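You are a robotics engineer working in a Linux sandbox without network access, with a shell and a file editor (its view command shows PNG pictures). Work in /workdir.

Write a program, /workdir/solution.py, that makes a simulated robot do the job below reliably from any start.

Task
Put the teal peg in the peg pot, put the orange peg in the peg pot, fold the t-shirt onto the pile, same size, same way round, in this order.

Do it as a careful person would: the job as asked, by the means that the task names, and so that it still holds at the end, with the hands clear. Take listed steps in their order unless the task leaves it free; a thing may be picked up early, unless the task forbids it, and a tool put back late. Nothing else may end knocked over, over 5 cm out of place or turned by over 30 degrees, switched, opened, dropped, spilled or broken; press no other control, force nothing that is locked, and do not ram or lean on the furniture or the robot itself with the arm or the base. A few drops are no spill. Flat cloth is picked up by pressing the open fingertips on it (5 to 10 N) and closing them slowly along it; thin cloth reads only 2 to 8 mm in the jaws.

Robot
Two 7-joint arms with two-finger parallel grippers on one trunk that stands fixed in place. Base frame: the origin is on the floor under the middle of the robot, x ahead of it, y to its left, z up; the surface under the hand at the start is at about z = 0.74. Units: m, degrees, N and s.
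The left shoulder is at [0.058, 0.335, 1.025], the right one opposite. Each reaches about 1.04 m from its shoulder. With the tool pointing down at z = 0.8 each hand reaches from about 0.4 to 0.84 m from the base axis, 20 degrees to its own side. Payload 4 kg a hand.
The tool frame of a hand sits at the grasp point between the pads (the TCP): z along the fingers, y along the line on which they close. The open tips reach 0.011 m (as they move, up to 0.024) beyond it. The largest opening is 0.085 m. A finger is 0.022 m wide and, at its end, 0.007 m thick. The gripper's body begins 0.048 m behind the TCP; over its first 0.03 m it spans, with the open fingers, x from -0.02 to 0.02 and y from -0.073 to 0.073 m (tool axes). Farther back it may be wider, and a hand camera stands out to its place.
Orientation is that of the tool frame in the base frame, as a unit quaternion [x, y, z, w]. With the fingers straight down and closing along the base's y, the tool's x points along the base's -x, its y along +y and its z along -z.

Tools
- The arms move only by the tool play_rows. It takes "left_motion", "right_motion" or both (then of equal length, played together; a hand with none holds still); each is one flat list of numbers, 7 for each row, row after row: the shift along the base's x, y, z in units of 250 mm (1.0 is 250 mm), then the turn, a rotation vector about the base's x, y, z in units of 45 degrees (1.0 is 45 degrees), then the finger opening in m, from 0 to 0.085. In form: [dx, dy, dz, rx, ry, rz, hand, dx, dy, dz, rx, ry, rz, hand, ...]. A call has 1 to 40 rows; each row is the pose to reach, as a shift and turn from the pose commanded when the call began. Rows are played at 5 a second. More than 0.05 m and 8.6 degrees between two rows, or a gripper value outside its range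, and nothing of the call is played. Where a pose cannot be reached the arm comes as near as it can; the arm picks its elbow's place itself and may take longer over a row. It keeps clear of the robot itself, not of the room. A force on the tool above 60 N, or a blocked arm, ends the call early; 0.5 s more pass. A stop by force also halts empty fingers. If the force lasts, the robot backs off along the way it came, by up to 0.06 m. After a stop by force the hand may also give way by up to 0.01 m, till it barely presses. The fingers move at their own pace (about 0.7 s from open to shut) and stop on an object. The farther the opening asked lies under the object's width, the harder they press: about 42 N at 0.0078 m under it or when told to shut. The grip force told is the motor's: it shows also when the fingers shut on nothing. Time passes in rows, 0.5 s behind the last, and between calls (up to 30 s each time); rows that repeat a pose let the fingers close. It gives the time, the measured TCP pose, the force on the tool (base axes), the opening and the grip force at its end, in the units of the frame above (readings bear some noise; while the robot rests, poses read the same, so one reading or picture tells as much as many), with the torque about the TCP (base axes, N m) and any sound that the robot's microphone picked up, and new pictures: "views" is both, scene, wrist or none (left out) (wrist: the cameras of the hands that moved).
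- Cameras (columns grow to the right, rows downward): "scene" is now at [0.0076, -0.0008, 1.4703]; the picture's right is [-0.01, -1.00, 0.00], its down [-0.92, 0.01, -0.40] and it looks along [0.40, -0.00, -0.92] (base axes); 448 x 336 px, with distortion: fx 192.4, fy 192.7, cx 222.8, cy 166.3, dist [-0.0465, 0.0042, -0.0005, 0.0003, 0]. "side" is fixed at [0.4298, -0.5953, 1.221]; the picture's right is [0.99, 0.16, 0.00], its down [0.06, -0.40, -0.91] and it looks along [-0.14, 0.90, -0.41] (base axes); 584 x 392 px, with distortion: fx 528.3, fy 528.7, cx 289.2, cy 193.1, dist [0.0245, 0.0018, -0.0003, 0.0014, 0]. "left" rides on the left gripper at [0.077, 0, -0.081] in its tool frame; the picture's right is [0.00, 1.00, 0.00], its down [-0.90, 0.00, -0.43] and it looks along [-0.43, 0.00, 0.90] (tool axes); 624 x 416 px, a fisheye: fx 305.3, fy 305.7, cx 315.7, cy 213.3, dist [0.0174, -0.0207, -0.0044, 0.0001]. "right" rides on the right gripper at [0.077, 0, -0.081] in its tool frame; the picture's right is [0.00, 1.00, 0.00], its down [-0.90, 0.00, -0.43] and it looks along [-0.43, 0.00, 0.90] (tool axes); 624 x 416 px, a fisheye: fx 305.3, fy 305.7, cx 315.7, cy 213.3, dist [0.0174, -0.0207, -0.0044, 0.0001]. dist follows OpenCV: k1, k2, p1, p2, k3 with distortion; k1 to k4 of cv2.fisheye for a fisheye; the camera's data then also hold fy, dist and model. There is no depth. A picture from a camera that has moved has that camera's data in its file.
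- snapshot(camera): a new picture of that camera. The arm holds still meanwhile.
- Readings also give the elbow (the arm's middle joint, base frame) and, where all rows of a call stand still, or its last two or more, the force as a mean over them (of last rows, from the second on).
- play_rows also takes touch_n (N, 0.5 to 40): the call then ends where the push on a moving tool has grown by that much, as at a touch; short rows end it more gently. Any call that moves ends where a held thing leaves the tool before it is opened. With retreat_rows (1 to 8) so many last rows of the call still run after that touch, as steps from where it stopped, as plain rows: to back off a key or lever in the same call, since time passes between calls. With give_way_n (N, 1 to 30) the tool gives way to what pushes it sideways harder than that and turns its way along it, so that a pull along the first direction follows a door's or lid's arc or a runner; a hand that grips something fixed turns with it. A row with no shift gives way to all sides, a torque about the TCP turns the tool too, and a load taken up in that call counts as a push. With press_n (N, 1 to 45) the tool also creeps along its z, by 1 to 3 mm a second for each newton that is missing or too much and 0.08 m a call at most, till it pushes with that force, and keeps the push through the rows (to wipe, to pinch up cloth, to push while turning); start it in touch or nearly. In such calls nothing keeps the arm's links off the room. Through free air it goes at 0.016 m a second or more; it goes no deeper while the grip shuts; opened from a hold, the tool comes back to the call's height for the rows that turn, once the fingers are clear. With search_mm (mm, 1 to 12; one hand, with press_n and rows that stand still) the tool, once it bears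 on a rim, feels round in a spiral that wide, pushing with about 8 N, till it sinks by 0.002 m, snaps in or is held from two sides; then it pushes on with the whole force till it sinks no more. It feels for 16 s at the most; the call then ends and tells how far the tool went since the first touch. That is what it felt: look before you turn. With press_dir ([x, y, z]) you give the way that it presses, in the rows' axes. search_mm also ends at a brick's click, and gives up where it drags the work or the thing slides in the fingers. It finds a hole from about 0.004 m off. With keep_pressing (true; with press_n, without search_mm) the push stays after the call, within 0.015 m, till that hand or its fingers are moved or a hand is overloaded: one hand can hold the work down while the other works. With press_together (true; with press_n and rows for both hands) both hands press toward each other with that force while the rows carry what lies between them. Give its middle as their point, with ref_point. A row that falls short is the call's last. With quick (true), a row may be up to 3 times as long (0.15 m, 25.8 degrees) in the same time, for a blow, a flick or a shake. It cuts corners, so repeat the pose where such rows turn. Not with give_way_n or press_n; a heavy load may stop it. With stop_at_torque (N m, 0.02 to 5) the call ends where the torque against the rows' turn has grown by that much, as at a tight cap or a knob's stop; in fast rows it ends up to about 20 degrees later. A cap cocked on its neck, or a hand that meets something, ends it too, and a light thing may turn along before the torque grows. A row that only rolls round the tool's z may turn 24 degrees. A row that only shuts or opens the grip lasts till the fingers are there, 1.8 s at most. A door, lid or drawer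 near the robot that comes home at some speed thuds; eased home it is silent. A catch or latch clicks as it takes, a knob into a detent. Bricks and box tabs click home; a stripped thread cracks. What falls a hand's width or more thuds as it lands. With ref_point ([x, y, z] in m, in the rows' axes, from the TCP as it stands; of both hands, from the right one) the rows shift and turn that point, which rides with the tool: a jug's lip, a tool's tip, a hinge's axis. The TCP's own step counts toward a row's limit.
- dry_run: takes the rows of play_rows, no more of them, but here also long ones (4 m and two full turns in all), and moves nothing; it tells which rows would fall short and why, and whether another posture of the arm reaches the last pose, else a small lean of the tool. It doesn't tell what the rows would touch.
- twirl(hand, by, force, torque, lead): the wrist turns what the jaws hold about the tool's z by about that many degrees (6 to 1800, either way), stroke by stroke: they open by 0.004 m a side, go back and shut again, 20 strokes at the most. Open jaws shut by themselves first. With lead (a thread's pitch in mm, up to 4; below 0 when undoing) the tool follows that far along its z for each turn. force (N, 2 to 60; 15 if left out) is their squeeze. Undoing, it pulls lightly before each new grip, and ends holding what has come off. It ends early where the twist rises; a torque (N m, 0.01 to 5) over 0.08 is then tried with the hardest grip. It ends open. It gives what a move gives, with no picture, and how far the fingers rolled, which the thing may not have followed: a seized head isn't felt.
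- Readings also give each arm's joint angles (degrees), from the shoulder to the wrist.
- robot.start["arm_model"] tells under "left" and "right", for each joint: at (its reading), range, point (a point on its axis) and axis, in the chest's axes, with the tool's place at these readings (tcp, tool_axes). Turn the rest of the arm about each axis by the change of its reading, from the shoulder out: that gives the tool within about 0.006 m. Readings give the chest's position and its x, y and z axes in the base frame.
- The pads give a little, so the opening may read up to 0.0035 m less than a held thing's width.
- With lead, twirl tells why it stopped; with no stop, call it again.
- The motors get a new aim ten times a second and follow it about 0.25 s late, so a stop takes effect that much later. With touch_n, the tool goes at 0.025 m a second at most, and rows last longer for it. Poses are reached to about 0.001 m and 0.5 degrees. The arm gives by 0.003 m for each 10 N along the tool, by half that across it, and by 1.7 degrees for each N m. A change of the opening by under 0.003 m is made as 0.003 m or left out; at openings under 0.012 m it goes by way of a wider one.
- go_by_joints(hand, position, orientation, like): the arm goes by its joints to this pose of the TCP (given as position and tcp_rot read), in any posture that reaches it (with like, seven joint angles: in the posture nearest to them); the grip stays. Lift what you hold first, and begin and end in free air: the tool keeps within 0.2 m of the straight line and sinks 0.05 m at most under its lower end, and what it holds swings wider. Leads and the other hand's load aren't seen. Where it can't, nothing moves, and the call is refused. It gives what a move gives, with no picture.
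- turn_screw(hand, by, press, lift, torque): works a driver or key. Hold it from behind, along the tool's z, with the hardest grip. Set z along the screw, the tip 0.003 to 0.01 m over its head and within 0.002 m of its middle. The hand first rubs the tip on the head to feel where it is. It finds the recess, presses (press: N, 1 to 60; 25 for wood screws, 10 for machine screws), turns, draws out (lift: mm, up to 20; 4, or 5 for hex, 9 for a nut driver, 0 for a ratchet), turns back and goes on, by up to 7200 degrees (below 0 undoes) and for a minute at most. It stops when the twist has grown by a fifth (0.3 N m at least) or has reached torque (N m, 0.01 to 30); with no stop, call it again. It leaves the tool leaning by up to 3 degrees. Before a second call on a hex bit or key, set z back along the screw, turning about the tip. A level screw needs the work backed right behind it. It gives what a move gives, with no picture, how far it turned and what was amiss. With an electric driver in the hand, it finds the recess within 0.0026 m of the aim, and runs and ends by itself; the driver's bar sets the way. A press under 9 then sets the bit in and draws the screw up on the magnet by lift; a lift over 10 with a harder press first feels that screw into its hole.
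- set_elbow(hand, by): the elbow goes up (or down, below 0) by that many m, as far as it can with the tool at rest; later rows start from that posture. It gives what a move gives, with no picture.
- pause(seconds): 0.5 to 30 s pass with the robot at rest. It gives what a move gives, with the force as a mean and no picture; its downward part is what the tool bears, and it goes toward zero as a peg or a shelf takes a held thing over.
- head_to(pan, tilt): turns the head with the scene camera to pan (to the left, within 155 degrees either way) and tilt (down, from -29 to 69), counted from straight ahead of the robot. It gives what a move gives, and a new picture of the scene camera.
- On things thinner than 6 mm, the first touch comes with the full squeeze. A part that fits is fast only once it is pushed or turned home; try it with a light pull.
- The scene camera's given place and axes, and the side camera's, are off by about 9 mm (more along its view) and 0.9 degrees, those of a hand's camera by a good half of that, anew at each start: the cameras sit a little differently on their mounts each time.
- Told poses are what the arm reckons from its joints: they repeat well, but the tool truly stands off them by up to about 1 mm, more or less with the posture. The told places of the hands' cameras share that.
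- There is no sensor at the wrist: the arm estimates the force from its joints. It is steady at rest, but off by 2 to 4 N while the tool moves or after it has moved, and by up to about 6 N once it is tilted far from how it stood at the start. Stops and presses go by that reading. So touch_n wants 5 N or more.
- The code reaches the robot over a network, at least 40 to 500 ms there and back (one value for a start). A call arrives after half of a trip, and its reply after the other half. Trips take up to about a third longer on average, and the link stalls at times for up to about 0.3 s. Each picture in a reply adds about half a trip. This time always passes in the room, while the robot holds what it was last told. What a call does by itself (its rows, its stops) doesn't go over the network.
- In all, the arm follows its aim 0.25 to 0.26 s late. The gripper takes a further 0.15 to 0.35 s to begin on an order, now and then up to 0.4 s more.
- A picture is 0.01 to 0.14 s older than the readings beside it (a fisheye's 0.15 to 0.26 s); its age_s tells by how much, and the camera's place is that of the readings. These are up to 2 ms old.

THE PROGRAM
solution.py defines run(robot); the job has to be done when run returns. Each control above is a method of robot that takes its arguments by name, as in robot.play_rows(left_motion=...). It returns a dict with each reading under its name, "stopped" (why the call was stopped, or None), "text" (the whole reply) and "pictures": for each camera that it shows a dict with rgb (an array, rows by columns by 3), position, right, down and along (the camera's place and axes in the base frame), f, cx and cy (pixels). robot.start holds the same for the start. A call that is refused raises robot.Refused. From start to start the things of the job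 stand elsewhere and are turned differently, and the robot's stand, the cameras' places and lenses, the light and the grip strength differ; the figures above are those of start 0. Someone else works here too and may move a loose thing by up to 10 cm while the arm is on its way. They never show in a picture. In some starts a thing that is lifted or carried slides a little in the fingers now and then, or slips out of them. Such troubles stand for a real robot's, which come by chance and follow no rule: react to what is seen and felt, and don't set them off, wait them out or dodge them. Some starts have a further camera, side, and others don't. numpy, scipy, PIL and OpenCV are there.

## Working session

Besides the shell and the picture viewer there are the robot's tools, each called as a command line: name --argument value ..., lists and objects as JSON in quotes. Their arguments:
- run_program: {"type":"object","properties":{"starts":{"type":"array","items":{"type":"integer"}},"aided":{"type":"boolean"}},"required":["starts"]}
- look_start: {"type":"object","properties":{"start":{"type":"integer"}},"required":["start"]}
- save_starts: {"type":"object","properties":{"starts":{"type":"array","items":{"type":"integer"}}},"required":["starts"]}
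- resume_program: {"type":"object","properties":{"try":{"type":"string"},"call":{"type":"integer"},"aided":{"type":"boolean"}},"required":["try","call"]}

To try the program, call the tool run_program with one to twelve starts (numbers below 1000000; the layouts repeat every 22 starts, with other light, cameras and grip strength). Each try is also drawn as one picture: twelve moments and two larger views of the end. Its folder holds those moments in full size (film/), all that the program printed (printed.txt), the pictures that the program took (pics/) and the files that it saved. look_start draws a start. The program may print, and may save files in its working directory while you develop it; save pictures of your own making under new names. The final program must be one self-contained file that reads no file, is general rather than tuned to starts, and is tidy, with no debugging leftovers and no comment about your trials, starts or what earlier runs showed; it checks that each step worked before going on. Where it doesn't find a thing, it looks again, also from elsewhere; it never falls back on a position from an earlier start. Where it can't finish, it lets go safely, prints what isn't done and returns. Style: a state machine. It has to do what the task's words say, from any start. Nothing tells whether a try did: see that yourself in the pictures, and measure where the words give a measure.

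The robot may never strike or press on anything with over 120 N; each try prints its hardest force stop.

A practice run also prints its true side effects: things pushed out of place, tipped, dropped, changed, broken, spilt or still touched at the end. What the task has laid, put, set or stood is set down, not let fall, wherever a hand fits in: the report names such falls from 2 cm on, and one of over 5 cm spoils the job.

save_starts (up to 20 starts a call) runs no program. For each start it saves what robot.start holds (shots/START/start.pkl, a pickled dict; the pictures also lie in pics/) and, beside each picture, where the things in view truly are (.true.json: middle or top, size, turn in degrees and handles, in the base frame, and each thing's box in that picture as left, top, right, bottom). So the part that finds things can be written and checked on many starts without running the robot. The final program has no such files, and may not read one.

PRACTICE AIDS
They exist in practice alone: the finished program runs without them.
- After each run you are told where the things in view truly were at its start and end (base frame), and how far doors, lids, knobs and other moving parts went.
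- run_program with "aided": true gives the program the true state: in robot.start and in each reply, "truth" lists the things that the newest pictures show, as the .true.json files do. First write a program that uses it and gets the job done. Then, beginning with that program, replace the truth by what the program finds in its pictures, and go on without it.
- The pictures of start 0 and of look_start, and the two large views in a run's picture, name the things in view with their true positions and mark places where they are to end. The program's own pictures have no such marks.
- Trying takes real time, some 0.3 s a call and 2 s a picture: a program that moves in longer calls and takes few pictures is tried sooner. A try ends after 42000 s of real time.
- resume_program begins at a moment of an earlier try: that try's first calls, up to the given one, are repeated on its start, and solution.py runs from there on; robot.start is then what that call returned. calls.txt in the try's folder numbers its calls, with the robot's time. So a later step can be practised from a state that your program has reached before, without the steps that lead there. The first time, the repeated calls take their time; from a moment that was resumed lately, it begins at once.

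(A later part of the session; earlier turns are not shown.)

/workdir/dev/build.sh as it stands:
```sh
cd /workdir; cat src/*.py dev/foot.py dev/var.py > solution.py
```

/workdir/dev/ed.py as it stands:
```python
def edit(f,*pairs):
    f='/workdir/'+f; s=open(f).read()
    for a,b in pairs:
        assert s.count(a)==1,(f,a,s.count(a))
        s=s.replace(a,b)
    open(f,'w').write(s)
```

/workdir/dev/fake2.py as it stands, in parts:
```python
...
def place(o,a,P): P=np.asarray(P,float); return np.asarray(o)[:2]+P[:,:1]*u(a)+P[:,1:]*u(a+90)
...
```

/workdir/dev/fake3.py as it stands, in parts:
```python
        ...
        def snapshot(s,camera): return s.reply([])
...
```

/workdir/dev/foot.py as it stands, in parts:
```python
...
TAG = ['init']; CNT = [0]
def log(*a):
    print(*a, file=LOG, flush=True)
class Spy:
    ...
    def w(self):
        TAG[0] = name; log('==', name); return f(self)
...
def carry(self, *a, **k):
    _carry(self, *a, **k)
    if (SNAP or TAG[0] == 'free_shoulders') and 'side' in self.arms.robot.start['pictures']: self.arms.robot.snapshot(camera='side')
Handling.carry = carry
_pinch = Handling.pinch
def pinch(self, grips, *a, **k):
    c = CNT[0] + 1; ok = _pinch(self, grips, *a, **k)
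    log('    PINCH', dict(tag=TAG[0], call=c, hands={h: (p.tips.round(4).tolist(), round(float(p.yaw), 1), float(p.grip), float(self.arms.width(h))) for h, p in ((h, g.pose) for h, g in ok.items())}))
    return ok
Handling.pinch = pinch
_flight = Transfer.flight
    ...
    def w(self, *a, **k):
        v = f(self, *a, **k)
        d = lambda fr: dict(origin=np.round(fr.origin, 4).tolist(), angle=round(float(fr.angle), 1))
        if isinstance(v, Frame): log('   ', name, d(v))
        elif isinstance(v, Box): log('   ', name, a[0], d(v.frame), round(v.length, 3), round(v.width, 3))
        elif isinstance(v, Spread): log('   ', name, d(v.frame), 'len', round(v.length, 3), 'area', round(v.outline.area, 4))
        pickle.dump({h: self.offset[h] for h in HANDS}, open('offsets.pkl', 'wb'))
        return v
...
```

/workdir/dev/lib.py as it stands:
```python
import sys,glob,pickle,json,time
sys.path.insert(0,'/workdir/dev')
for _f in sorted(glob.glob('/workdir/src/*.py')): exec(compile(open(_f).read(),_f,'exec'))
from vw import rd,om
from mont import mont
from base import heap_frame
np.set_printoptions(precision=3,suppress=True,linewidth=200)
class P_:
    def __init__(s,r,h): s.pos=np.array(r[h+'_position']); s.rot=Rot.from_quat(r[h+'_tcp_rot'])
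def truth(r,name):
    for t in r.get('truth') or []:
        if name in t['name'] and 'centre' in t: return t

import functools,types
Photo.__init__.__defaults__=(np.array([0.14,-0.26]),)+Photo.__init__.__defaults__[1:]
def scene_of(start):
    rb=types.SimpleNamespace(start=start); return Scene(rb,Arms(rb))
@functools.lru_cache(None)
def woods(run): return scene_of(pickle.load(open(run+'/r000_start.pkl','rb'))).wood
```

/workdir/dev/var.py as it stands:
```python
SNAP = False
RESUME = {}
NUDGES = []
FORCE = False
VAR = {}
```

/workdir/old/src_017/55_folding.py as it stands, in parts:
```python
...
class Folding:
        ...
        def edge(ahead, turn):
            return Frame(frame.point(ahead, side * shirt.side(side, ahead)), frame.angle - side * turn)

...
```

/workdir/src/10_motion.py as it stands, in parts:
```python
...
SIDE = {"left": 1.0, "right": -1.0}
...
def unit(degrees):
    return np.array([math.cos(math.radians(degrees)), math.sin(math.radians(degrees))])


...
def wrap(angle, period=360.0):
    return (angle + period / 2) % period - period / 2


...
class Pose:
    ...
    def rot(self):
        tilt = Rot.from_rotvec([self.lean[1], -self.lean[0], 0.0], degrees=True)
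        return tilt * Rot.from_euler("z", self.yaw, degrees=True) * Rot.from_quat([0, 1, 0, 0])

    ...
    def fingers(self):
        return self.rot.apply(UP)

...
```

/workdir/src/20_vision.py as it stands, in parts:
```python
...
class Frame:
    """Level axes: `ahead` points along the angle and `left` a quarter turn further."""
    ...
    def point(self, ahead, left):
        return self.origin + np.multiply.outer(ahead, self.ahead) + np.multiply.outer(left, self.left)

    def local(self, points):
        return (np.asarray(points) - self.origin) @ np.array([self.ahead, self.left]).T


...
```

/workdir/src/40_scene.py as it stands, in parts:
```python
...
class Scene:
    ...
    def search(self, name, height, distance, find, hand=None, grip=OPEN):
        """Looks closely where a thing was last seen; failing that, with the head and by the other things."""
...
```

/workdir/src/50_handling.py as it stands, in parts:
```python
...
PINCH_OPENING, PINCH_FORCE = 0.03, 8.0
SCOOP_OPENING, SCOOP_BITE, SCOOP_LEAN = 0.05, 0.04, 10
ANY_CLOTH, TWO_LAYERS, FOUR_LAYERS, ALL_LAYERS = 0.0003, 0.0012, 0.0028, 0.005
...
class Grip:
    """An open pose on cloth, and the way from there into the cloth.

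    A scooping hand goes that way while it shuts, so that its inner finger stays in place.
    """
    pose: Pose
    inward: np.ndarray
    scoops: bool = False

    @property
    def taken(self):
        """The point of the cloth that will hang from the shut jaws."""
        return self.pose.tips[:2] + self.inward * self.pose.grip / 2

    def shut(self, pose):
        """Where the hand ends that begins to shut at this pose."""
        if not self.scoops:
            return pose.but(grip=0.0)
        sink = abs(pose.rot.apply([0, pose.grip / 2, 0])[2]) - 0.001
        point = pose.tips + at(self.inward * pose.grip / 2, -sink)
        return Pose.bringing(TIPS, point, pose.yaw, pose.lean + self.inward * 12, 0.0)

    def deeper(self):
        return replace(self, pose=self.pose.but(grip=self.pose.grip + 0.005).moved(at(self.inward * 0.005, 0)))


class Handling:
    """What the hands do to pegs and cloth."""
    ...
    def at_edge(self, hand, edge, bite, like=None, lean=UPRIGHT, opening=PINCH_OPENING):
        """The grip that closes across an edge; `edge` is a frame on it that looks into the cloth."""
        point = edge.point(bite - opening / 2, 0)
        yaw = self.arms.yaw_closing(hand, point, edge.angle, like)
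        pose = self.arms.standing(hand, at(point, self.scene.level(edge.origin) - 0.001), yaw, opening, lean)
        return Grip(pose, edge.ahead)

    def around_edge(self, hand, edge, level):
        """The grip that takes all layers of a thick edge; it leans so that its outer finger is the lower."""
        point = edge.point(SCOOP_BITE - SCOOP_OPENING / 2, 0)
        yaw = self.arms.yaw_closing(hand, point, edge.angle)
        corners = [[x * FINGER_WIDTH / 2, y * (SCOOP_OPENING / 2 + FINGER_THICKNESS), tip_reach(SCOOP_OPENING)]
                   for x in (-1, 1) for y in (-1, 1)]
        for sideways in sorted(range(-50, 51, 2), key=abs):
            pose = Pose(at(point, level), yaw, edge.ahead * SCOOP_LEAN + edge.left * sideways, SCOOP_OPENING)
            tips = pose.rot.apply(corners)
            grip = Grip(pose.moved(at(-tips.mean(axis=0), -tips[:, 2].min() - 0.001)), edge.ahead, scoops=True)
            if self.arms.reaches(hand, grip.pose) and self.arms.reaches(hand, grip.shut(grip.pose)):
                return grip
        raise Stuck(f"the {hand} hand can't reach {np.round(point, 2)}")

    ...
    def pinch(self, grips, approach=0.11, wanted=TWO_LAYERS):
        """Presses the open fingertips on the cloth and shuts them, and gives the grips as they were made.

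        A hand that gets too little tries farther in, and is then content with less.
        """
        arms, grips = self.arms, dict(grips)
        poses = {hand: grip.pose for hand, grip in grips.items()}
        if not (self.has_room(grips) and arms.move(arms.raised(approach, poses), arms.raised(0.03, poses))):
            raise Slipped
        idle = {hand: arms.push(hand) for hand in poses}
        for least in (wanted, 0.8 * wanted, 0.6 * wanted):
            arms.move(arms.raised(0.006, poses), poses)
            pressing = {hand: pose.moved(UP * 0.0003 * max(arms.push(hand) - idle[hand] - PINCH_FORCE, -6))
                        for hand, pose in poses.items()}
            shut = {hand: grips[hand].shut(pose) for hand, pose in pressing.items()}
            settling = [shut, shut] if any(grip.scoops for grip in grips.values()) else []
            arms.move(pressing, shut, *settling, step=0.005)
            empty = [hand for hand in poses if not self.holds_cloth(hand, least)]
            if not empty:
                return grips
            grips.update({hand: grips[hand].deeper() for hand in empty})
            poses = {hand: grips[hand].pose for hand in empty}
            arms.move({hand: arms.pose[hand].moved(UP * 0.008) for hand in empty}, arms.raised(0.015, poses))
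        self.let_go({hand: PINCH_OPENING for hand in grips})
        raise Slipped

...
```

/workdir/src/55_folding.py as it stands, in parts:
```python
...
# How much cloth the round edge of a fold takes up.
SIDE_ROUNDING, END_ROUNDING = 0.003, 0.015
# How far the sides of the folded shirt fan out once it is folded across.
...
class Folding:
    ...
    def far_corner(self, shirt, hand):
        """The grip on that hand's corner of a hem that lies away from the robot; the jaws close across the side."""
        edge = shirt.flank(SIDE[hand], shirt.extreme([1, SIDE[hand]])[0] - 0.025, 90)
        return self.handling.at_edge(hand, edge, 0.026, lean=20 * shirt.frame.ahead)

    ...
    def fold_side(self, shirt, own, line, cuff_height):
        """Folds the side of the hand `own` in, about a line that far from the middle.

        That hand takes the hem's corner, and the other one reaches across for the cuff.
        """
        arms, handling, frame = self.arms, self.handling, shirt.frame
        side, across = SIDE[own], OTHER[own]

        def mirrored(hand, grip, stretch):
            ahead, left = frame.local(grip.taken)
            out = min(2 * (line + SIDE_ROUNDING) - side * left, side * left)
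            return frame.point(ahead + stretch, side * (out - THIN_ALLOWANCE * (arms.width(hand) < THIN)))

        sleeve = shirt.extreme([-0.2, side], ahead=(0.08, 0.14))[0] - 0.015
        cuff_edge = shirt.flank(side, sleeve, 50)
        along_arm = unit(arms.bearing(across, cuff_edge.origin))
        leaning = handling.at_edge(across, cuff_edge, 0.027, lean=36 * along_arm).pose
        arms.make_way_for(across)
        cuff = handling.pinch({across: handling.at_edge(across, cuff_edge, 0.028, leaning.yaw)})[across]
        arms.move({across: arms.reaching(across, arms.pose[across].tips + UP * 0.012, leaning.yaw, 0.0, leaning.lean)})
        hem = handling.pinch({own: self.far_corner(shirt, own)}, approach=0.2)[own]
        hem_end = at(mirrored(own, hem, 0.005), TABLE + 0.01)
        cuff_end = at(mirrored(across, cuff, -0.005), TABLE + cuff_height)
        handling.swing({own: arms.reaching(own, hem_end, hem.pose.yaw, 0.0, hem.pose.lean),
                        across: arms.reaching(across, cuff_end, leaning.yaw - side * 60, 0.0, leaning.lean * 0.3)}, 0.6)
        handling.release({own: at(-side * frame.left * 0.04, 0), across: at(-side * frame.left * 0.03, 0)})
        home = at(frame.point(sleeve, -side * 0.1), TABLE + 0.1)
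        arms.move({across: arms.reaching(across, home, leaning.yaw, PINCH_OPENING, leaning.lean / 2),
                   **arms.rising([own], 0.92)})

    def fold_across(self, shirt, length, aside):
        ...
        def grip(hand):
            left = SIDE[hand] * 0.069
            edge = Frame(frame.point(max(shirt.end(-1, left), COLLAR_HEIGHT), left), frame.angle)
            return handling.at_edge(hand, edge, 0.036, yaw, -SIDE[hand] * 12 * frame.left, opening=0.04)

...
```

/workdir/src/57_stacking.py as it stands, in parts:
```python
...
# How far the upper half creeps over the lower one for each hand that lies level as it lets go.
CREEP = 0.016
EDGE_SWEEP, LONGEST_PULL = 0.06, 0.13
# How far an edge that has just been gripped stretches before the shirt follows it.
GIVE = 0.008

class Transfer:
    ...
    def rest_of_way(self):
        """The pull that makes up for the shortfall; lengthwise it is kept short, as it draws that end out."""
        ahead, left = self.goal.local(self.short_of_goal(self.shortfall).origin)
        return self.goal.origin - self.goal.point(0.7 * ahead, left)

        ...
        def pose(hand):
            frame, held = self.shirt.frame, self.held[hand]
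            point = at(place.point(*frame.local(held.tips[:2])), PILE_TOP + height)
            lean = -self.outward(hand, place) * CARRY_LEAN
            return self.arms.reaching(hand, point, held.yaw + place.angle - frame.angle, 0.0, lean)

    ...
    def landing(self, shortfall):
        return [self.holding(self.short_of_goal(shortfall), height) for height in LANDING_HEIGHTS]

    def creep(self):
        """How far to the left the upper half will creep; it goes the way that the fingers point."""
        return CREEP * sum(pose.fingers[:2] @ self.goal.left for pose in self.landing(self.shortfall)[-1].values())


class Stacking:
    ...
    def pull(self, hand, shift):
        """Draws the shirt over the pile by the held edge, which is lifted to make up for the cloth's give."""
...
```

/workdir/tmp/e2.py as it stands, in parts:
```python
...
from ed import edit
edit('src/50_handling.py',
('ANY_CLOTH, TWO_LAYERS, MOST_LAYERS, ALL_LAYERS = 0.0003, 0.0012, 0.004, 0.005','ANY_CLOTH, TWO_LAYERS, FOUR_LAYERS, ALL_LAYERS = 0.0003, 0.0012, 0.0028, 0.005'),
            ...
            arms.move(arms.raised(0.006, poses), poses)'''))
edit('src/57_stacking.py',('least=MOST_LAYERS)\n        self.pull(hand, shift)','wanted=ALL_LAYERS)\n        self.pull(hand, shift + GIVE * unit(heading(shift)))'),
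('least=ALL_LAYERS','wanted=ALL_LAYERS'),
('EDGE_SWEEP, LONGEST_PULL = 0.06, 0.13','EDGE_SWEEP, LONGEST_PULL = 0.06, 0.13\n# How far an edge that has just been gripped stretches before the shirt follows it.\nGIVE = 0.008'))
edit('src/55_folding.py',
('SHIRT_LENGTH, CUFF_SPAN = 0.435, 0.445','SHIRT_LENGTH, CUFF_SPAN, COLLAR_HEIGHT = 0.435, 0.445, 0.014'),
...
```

```bash
cd /workdir && cat > dev/xf2.py <<'EOF'
import sys; sys.path.insert(0,'/workdir/dev')
from lib import *
import re
for f in sorted(glob.glob('/workdir/runs/0[12]*_start*/log.txt')):
    st=None; T={}; pin=None; rel=[]
    for l in open(f):
        if l.startswith('== '): st=l[3:].strip()
        m=re.search(r"TRUE own (.*) neck (\[.*?\]) open .* top (\S+) corners (.*)",l)
        if m: T[st]=[np.array(eval(g)) for g in m.groups()]
        if "PINCH {'tag': 'fold_across'" in l: pin=eval(l.split('PINCH')[1])
        if st=='fold_across' and 'carry<' in l: rel=re.findall(r' w(0\.\d+)',l)
    if not all(k in T for k in ('fold_right_side','fold_across')) or not pin: continue
    n=int(f.split('start')[1].split('/')[0]); H=pin['hands']; ang=wrap(H['left'][1]-90,180)
    fr=Frame((np.array(H['left'][0][:2])+H['right'][0][:2])/2,ang); L=lambda p,fr=fr:fr.local(np.asarray(p)[...,:2])*1000
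    a,b=T['fold_right_side'],T['fold_across']; d=L(b[0])-L(a[0])
    print(f.split('/')[3][:3],n,'L%d'%(n%22),'hem moved',d[0].round(),d[1].round(),'fold',L(b[3])[:,0].round()[np.argsort(L(b[3])[:,0])[:2]],'neck',L(b[1]).round(),'top',mm(a[2]-.74) if 0 else (int(a[2]*1000-740),int(b[2]*1000-740)),[h[3] for h in H.values()],rel)
EOF
python dev/xf2.py | cut -c1-170; grep -n "0.55\|swing" old/src_0*/55_folding.py | head; ls old
```

```text
016 100 L12 hem moved [ -0. -19.] [-7. -9.] fold [210. 220.] neck [423.   9.] top (51, 53) [0.002, 0.0039] ['0.002', '0.0039']
016 81 L15 hem moved [-7. 11.] [-7. 16.] fold [214. 219.] neck [416.  11.] top (34, 39) [0.0016, 0.0029] ['0.0013', '0.0031']
016 84 L18 hem moved [-3. -2.] [-6. -3.] fold [197. 207.] neck [406.   1.] top (49, 40) [0.0033, 0.0033] ['0.0026', '0.0033']
016 88 L0 hem moved [-2.  9.] [6. 9.] fold [219. 240.] neck [444.   7.] top (34, 39) [0.0036, 0.0059] ['0.0036', '0.0039']
016 89 L1 hem moved [-10.   1.] [-11.   4.] fold [212. 215.] neck [422.   5.] top (40, 39) [0.0021, 0.0036] ['0.0021', '0.0036']
016 90 L2 hem moved [ -4. -14.] [-1.  4.] fold [223. 227.] neck [431.  19.] top (50, 46) [0.002, 0.0039] ['0.002', '0.0039']
016 91 L3 hem moved [-5. -7.] [ -7. -14.] fold [212. 214.] neck [432.  12.] top (49, 38) [0.0024, 0.0035] ['0.0024', '0.0035']
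016 92 L4 hem moved [-12.  -4.] [-14.  -1.] fold [216. 220.] neck [422.  -6.] top (42, 44) [0.0028, 0.0032] ['0.0028', '0.0028']
016 94 L6 hem moved [-2.  0.] [-6. -4.] fold [221. 224.] neck [423.   9.] top (55, 46) [0.0032, 0.0048] ['0.0032', '0.0048']
016 96 L8 hem moved [-6. -8.] [-8. -7.] fold [204. 211.] neck [424.  12.] top (51, 41) [0.004, 0.006] ['0.0036', '0.0048']
016 98 L10 hem moved [-13.   2.] [-1. 14.] fold [208. 209.] neck [418. -17.] top (43, 43) [0.0035, 0.0049] ['0.0035', '0.0043']
016 99 L11 hem moved [-5. -4.] [-1. -2.] fold [218. 220.] neck [429.   1.] top (38, 51) [0.0021, 0.0044] ['0.0021', '0.0039']
019 200 L2 hem moved [-16.  11.] [-15.   5.] fold [208. 213.] neck [427.  -8.] top (45, 42) [0.0037, 0.0037] ['0.0037', '0.0037']
019 204 L6 hem moved [11. -7.] [ 5. -4.] fold [228. 252.] neck [412.  -4.] top (40, 47) [0.0064, 0.0032] ['0.0048', '0.0032']
019 210 L12 hem moved [-1. 15.] [2. 2.] fold [241. 241.] neck [417.  44.] top (48, 52) [0.0022, 0.0036] ['0.0022', '0.0036']
019 311 L3 hem moved [  1. -25.] [-4. 14.] fold [220. 227.] neck [434.  11.] top (49, 44) [0.0016, 0.0029] ['0.0016', '0.0029']
019 313 L5 hem moved [-22.   6.] [-20.  -1.] fold [215. 224.] neck [435.   2.] top (43, 39) [0.0049, 0.0042] ['0.0042', '0.0042']
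019 317 L9 hem moved [-5.  4.] [-0.  7.] fold [213. 219.] neck [404. -11.] top (51, 45) [0.0033, 0.0037] ['0.0033', '0.0033']
019 318 L10 hem moved [-4.  8.] [0. 8.] fold [191. 214.] neck [389.  -7.] top (53, 61) [0.0021, 0.0039] ['0.0016', '0.0039']
019 319 L11 hem moved [-17.   2.] [-20.  20.] fold [204. 207.] neck [412.  -3.] top (55, 47) [0.004, 0.0032] ['0.004', '0.0032']
019 320 L12 hem moved [ -3. -10.] [-8.  2.] fold [224. 227.] neck [437.   9.] top (56, 41) [0.0044, 0.0041] ['0.0024', '0.0041']
019 326 L18 hem moved [-19.  -9.] [-19.  12.] fold [196. 200.] neck [411.   2.] top (37, 39) [0.0047, 0.004] ['0.0047', '0.004']
019 328 L20 hem moved [-21.   8.] [-19.  32.] fold [220. 223.] neck [442.   6.] top (40, 43) [0.004, 0.0032] ['0.004', '0.0032']
019 329 L21 hem moved [-4.  2.] [ 2. -4.] fold [228. 231.] neck [441.  17.] top (53, 45) [0.0027, 0.0041] ['0.0024', '0.0041']
022 330 L0 hem moved [-20.   9.] [-19.   8.] fold [212. 218.] neck [391. -12.] top (44, 50) [0.0039, 0.0036] ['0.0039', '0.0031']
022 333 L3 hem moved [-7.  2.] [-6. 12.] fold [215. 221.] neck [422. -23.] top (44, 46) [0.0024, 0.0036] ['0.0024', '0.0032']
022 337 L7 hem moved [10.  2.] [ 3. -7.] fold [239. 253.] neck [455.  17.] top (46, 51) [0.0017, 0.0048] ['0.0017', '0.0048']
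022 339 L9 hem moved [-8.  4.] [-8.  6.] fold [209. 210.] neck [416.  -2.] top (56, 47) [0.0032, 0.004] ['0.0029', '0.0036']
022 340 L10 hem moved [-6.  7.] [-6.  6.] fold [208. 219.] neck [425. -16.] top (36, 43) [0.0037, 0.0039] ['0.0037', '0.0039']
022 342 L12 hem moved [-6. -4.] [-6. -4.] fold [222. 222.] neck [440.   8.] top (46, 40) [0.0015, 0.0037] ['0.0015', '0.0037']
022 343 L13 hem moved [-9. -2.] [-7. -9.] fold [201. 209.] neck [411.  -3.] top (48, 41) [0.0037, 0.0043] ['0.0031', '0.0043']
022 345 L15 hem moved [-5. -3.] [-7.  9.] fold [215. 215.] neck [426.   5.] top (41, 47) [0.0029, 0.0036] ['0.0029', '0.0032']
022 347 L17 hem moved [-3.  7.] [-9. -1.] fold [215. 215.] neck [395.  12.] top (55, 48) [0.0036, 0.0048] ['0.0033', '0.0048']
022 348 L18 hem moved [-4. -9.] [ -7. -12.] fold [208. 212.] neck [419.   1.] top (43, 40) [0.003, 0.0041] ['0.003', '0.0037']
022 350 L20 hem moved [-8. -9.] [-8. -5.] fold [214. 216.] neck [427.  -3.] top (46, 40) [0.0036, 0.004] ['0.0033', '0.004']
022 351 L21 hem moved [-4. -4.] [ -3. -10.] fold [219. 226.] neck [415.  17.] top (42, 45) [0.0033, 0.0037] ['0.003', '0.0037']
023 352 L0 hem moved [1. 7.] [ 2. -4.] fold [216. 218.] neck [397.   4.] top (43, 56) [0.0068, 0.0048] ['0.0032', '0.0044']
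023 354 L2 hem moved [ -9. -13.] [-10.  -9.] fold [199. 206.] neck [374.  13.] top (40, 51) [0.0061, 0.0041] ['0.0041', '0.0035']
023 355 L3 hem moved [-6. -1.] [-7.  7.] fold [211. 219.] neck [425.   8.] top (48, 44) [0.0032, 0.004] ['0.0032', '0.004']
023 358 L6 hem moved [-18.   8.] [-15.   4.] fold [204. 213.] neck [426.   9.] top (54, 41) [0.0047, 0.0035] ['0.0047', '0.0032']
023 359 L7 hem moved [-1. -0.] [-6. -3.] fold [210. 229.] neck [431.  -3.] top (49, 42) [0.0048, 0.0032] ['0.0048', '0.0032']
023 362 L10 hem moved [-5. -8.] [-5.  2.] fold [213. 216.] neck [429. -10.] top (40, 40) [0.0037, 0.0037] ['0.0037', '0.0037']
023 363 L11 hem moved [-5.  1.] [-5. -1.] fold [209. 214.] neck [425. -11.] top (47, 41) [0.0068, 0.0059] ['0.0048', '0.004']
023 364 L12 hem moved [-10.  -5.] [-9.  2.] fold [207. 208.] neck [394.  -7.] top (48, 53) [0.004, 0.004] ['0.004', '0.0036']
023 367 L15 hem moved [-13.  -1.] [-1. 13.] fold [205. 210.] neck [403.  -9.] top (52, 43) [0.0038, 0.0046] ['0.0035', '0.0046']
023 368 L16 hem moved [-8.  1.] [-8. -1.] fold [210. 218.] neck [436. -12.] top (40, 39) [0.0036, 0.0036] ['0.0027', '0.0036']
023 372 L20 hem moved [-24.   2.] [-26.   5.] fold [203. 210.] neck [419.  -5.] top (51, 43) [0.0037, 0.0037] ['0.0031', '0.0037']
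028 383 L9 hem moved [ -2. -11.] [-4. -7.] fold [216. 229.] neck [401.  19.] top (43, 53) [0.0064, 0.004] ['0.004', '0.004']
028 384 L10 hem moved [ -7. -10.] [-11. -11.] fold [203. 205.] neck [416.  26.] top (41, 40) [0.004, 0.0035] ['0.0035', '0.0032']
028 386 L12 hem moved [ -3. -12.] [ -3. -15.] fold [212. 218.] neck [434.  16.] top (49, 40) [0.0031, 0.0036] ['0.0031', '0.0036']
028 389 L15 hem moved [-5.  1.] [-4.  4.] fold [205. 212.] neck [425.  24.] top (53, 43) [0.0034, 0.0042] ['0.003', '0.0042']
028 391 L17 hem moved [-9.  7.] [-5.  7.] fold [205. 207.] neck [424.   7.] top (44, 38) [0.0032, 0.0036] ['0.0032', '0.0032']
028 395 L21 hem moved [-13.   8.] [-10.   2.] fold [124. 128.] neck [173.  42.] top (50, 77) [0.004, 0.0024] ['0.004', '0.0024']
028 405 L9 hem moved [-2.  7.] [-5.  7.] fold [209. 217.] neck [415. -13.] top (41, 47) [0.0031, 0.0031] ['0.0027', '0.0031']
028 406 L10 hem moved [-8.  8.] [-6.  7.] fold [205. 214.] neck [378.   5.] top (46, 51) [0.0053, 0.0044] ['0.0048', '0.0041']
028 408 L12 hem moved [-10.  -1.] [-10.   1.] fold [202. 203.] neck [390.  -3.] top (45, 55) [0.0032, 0.0038] ['0.0032', '0.0035']
028 411 L15 hem moved [-20.  14.] [-21.   9.] fold [193. 214.] neck [418.   2.] top (49, 49) [0.0048, 0.0041] ['0.0041', '0.0041']
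028 413 L17 hem moved [-14.   4.] [-15.   6.] fold [209. 216.] neck [374.  11.] top (46, 55) [0.0044, 0.0065] ['0.0044', '0.0039']
028 417 L21 hem moved [ -0. -19.] [-3. -6.] fold [211. 219.] neck [389.  15.] top (49, 52) [0.0038, 0.0038] ['0.0032', '0.0035']
old/src_016/55_folding.py:111:        handling.swing({own: folded(own, hem, 0.005, 0.01, hem.pose.yaw, hem.pose.lean),
old/src_016/55_folding.py:133:        handling.swing({hand: folded(hand, grip) for hand, grip in grips.items()}, 0.55)
old/src_017/55_folding.py:117:        handling.swing({own: arms.reaching(own, hem_end, hem.pose.yaw, 0.0, hem.pose.lean),
old/src_017/55_folding.py:140:        handling.swing({hand: folded(hand, grip) for hand, grip in grips.items()}, 0.55)
old/src_019/55_folding.py:124:        handling.swing({own: arms.reaching(own, hem_end, hem.pose.yaw, 0.0, hem.pose.lean),
old/src_019/55_folding.py:147:        handling.swing({hand: folded(hand, grip) for hand, grip in grips.items()}, 0.55)
old/src_022/55_folding.py:124:        handling.swing({own: arms.reaching(own, hem_end, hem.pose.yaw, 0.0, hem.pose.lean),
old/src_022/55_folding.py:147:        handling.swing({hand: folded(hand, grip) for hand, grip in grips.items()}, 0.55)
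old/src_023/55_folding.py:124:        handling.swing({own: arms.reaching(own, hem_end, hem.pose.yaw, 0.0, hem.pose.lean),
old/src_023/55_folding.py:147:        handling.swing({hand: folded(hand, grip) for hand, grip in grips.items()}, 0.55)
foot_014.py
solution_017.py
solution_024.py
src_009
src_012
src_013
src_014
src_016
src_017
src_019
src_022
src_023
src_024
src_028
src_1
```

```bash
cd /workdir && python - <<'EOF'
import re,glob,numpy as np,collections
R=collections.defaultdict(list)
for f in sorted(glob.glob('/workdir/runs/02[38]_start*/log.txt')):
    prev=None
    for l in open(f):
        m=re.match(r'(\d+) \[\+(\d+)\] (\w+) (\S+) play_rows n(\d+) t([\d.]+)',l)
        if not m: continue
        t=float(m.group(6)); w=[float(x) for x in re.findall(r' w(0\.\d+)',l)]; F=[eval(x)[2] for x in re.findall(r'F(\[.*?\])',l)]
        if m.group(4).startswith('pinch<') and prev and max(w)<0.02: R[m.group(3)].append((round(t-prev[0],1),max(prev[1]),min(w)*1000))
        prev=(t,F)
for k,v in R.items():
    v=np.array(v); print(k,len(v),collections.Counter(np.round(v[:,0]).astype(int).tolist()))
    for lo,hi in ((0,4),(4,9)):
        s=v[(v[:,0]>lo)&(v[:,0]<=hi)]
        if len(s): print('    dur',lo,hi,'F',s[:,1].mean().round(1),'w',s[:,2].mean().round(1),s[:,2].std().round(1))
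EOF
grep -h '^     !' runs/028_start*/log.txt | cut -c1-150 | sort | uniq -c | sort -rn | head; cat dev/scoops.py | head -20; cat dev/xgrip.py | head
```

```text
spread_by_cuffs 31 Counter({6: 13, 3: 8, 2: 6, 4: 4})
    dur 0 4 F 4.5 w 3.2 1.3
    dur 4 9 F 5.7 w 3.7 1.1
turn_over 35 Counter({6: 20, 2: 13, 3: 2})
    dur 0 4 F 6.3 w 1.4 1.4
    dur 4 9 F 8.0 w 2.7 1.2
smooth_out 31 Counter({2: 17, 6: 13, 1: 1})
    dur 0 4 F 7.3 w 2.3 0.2
    dur 4 9 F 7.8 w 2.8 0.5
fold_left_side 46 Counter({2: 20, 6: 19, 3: 5, 1: 2})
    dur 0 4 F 4.8 w 2.9 0.6
    dur 4 9 F 5.5 w 4.0 0.8
fold_right_side 46 Counter({2: 31, 6: 12, 1: 2, 3: 1})
    dur 0 4 F 4.4 w 2.7 0.5
    dur 4 9 F 3.2 w 3.7 0.5
fold_across 32 Counter({6: 16, 2: 7, 3: 6, 4: 3})
    dur 0 4 F 7.1 w 3.2 0.9
    dur 4 9 F 6.6 w 3.8 1.3
stack 33 Counter({2: 20, 3: 13})
    dur 0 4 F 2.9 w 5.8 1.3
free_shoulders 6 Counter({2: 5, 1: 1})
    dur 0 4 F 4.3 w 2.5 0.1
straighten 3 Counter({2: 3})
    dur 0 4 F 1.4 w 6.7 1.9
     24      ! stopped in row 6 (left hand): the force on the tool changed by as much as was asked; the commanded pose now lies on the row's line, as far alon
     10      ! taken
import sys,re; sys.path.insert(0,'/workdir/dev')
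from ev import *
ims=[];lab=[];allw=[]
for d in sorted(glob.glob('/workdir/runs/0[12]*_start*')):
    b,n=os.path.basename(d).split('_start')
    if b<'013' or not os.path.exists(d+'/log.txt'): continue
    L=[l for l in open(d+'/log.txt') if re.match(r'\d+ \[\+\d+\] stack pinch<pinch',l)]
    if len(L)<3: continue
    w=[float(x) for x in re.findall(r' w([0-9.]+)',L[2])]; P=np.array([eval(x) for x in re.findall(r'\| [lr] (\[[^]]*\])',L[1])])
    if len(w)<2: continue
    allw.append((b,n,w))
    if min(w)<.0056:
        R=Run(b,int(n)); k=[k for k in R.looks if k and len(R.looks[k])==2]
        for kk in k:
            phs=R.photos(kk); o=find_shirt(phs,P.mean(0)[:2],CLOTH)
            if o and o.tightest_box().length<.29 and o.tightest_box().width<.23 and o.area<.05 and kk>60: break
        fr=Frame(P.mean(0)[:2],0); im,px=view(phs,fr,.755,.15,.00096)
        for p in P: cv2.circle(im,tuple(px(fr.local(p[:2])).tolist()),3,(0,0,255),-1)
        ims.append(im); lab.append(f'{b}/{n} {w[0]*1e3:.1f} {w[1]*1e3:.1f}')
print(len(allw),sorted(round(x*1e3,1) for a in allw for x in a[2]))
# the near end of the strip with the cross fold's grips drawn in
import sys,re; sys.path.insert(0,'/workdir/dev')
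from ev import *
ims=[];lab=[]
for b,n in eval(sys.argv[1]):
    R=Run(b,n); L=open(R.dir+'/log.txt').read().split('\n')
    P=eval([l for l in L if 'PINCH' in l and 'fold_across' in l][0].split('PINCH')[1])['hands']
    two=[k for k in R.looks if k and len(R.looks[k])==2]; pick=None
    for k in two:
        phs=R.photos(k); c=np.mean([p.ground([[p.data['cx'],p.data['cy']*.6]],TABLE)[0] for p in phs],0); o=find_shirt(phs,c,CLOTH)
```

```bash
cd /workdir && python - <<'EOF'
import sys; sys.path.insert(0,'dev')
from ed import edit
edit('src/50_handling.py',
('''    A scooping hand goes that way while it shuts, so that its inner finger stays in place.
    """
    pose: Pose
    inward: np.ndarray
    scoops: bool = False
''','''    A scooping hand goes that way while it shuts, and leans that way by `roll` degrees:
    its inner finger stays in place, so that it doesn't drag the cloth.
    """
    pose: Pose
    inward: np.ndarray
    scoops: bool = False
    roll: float = 0.0
'''),
('''    def shut(self, pose):
        """Where''','''    def scooping(self):
        return replace(self, scoops=True)

    def shut(self, pose):
        """Where'''),
('''        sink = abs(pose.rot.apply([0, pose.grip / 2, 0])[2]) - 0.001
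''','''        sink = max(abs(pose.rot.apply([0, pose.grip / 2, 0])[2]) - 0.001, 0)
'''),
('pose.lean + self.inward * 12, 0.0)','pose.lean + self.inward * self.roll, 0.0)'),
('SCOOP_OPENING, SCOOP_BITE, SCOOP_LEAN = 0.05, 0.04, 10','SCOOP_OPENING, SCOOP_BITE, SCOOP_LEAN, SCOOP_ROLL = 0.05, 0.04, 10, 12'),
('edge.ahead, scoops=True)','edge.ahead, True, SCOOP_ROLL)'),
('''        return Grip(pose, edge.ahead)
''','''        return Grip(pose, unit(edge.angle + wrap(pose.yaw + 90 - edge.angle, 180)))
'''),
('*settling, step=0.005)','*settling, step=0.003)'))
edit('src/55_folding.py',
('SIDE_ROUNDING, END_ROUNDING = 0.003, 0.015','SIDE_ROUNDING, END_ROUNDING = 0.003, 0.013'),
('cuff_edge, 0.028, leaning.yaw)})[across]','cuff_edge, 0.028, leaning.yaw).scooping()})[across]'),
('{own: self.far_corner(shirt, own)}, approach','{own: self.far_corner(shirt, own).scooping()}, approach'),
('edge, 0.036, yaw, -SIDE[hand] * 12 * frame.left, opening=0.04)','edge, 0.032, yaw, -SIDE[hand] * 12 * frame.left, opening=0.036).scooping()'))
edit('src/57_stacking.py',
('''CREEP = 0.016
''','''CREEP = 0.016
# The share of a pull by which the upper half stays behind.
LAG = 0.2
'''),
('''        """How far to the left the upper half will creep; it goes the way that the fingers point."""
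        return CREEP * sum(pose.fingers[:2] @ self.goal.left for pose in self.landing(self.shortfall)[-1].values())
''','''        """How far to the left the upper half will creep: the way that the fingers point, and against the pull."""
        pointing = sum(pose.fingers[:2] for pose in self.landing(self.shortfall)[-1].values())
        return (CREEP * pointing - LAG * self.rest_of_way()) @ self.goal.left
'''))
edit('dev/foot.py',
('''    if (SNAP or TAG[0] == 'free_shoulders') and 'side' in self.arms.robot.start['pictures']: self.arms.robot.snapshot(camera='side')
''','''    if TAG[0].startswith('fold'): log('    AFTER carry'); self.arms.robot.snapshot(camera='side' if 'side' in self.arms.robot.start['pictures'] else 'scene')
'''),
('''    return ok
Handling.pinch''','''    if TAG[0] == 'fold_across': log('    AFTER pinch'); self.arms.robot.snapshot(camera='side' if 'side' in self.arms.robot.start['pictures'] else 'scene')
    return ok
Handling.pinch'''))
EOF
cat src/*.py | awk 'length>120'; time python dev/fake2.py "range(22)" 2>&1 | cut -c1-200 | tail -40
```

```text
0 stage 7 t 276 awake 86 calls 99 pics 26  | creep 0.0 short 0.0 skew 20
1 stage 7 t 272 awake 86 calls 98 pics 26  | creep 0.0 short 0.0 skew 20
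2 stage 7 t 276 awake 86 calls 99 pics 26  | creep -1.7 short 0.0 skew 20
3 stage 7 t 283 awake 86 calls 100 pics 26  | creep -2.0 short 0.0 skew 20
4 stage 7 t 277 awake 87 calls 98 pics 26  | creep -3.1 short 0.0 skew 20
5 stage 7 t 272 awake 86 calls 97 pics 26 put_teal_peg:pot=0.00461(c16 [0.55 0.27 0.77] [ 0.35 -0.52  1.06]) | creep 0.0 short 0.0 skew 20
6 stage 7 t 278 awake 86 calls 100 pics 26 put_orange_peg:lim=3.56(c22 [  38   33  -13  138   47   26 -171] [-38   6  -5  98   1  76   0]) | creep 0.0 short 0.0 skew 20
7 stage 7 t 276 awake 86 calls 99 pics 26  | creep -2.3 short 0.0 skew 20
8 stage 7 t 277 awake 87 calls 99 pics 26  | creep -1.2 short 0.0 skew 20
9 stage 7 t 281 awake 86 calls 99 pics 26  | creep -7.8 short 0.0 skew 20
10 stage 7 t 278 awake 87 calls 98 pics 26  | creep -5.1 short 0.0 skew 20
11 stage 8 t 293 awake 93 calls 103 pics 26  | creep 4.7 short 0.044 skew 30
12 stage 8 t 290 awake 94 calls 100 pics 26  | creep 4.9 short 0.072 skew 30
13 stage 7 t 274 awake 86 calls 97 pics 26  | creep -0.4 short 0.0 skew 20
14 stage 0 t 75 awake 0 calls 32 pics 11  | Giving up: the right hand can't reach [0.82 0.35 0.74]
Not done: the t-shirt isn't folded neatly on the pile
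15 stage 8 t 289 awake 93 calls 102 pics 26  | creep -8.0 short 0.02 skew 20
16 stage 7 t 274 awake 85 calls 97 pics 26  | creep -3.3 short 0.0 skew 20
17 stage 7 t 281 awake 86 calls 98 pics 26  | creep -9.0 short 0.0 skew 20
18 stage 7 t 282 awake 87 calls 99 pics 26  | creep -0.4 short 0.0 skew 20
19 stage 7 t 276 awake 87 calls 99 pics 26  | creep -1.3 short 0.0 skew 20
20 stage 7 t 278 awake 87 calls 98 pics 26  | creep -1.6 short 0.0 skew 30
21 stage 7 t 285 awake 87 calls 98 pics 26 fold_right_side:arms=0.0196(c74 [0.52 0.17 0.84] [0.79 0.16 0.79]) | creep -0.1 short 0.0 skew 20
real	1m43.989s
user	3m15.463s
sys	0m2.724s
```

```bash
cd /workdir && sh dev/build.sh && python -c "import ast;ast.parse(open('solution.py').read())" && cp -r src old/src_029
```

```text
(no output)
```

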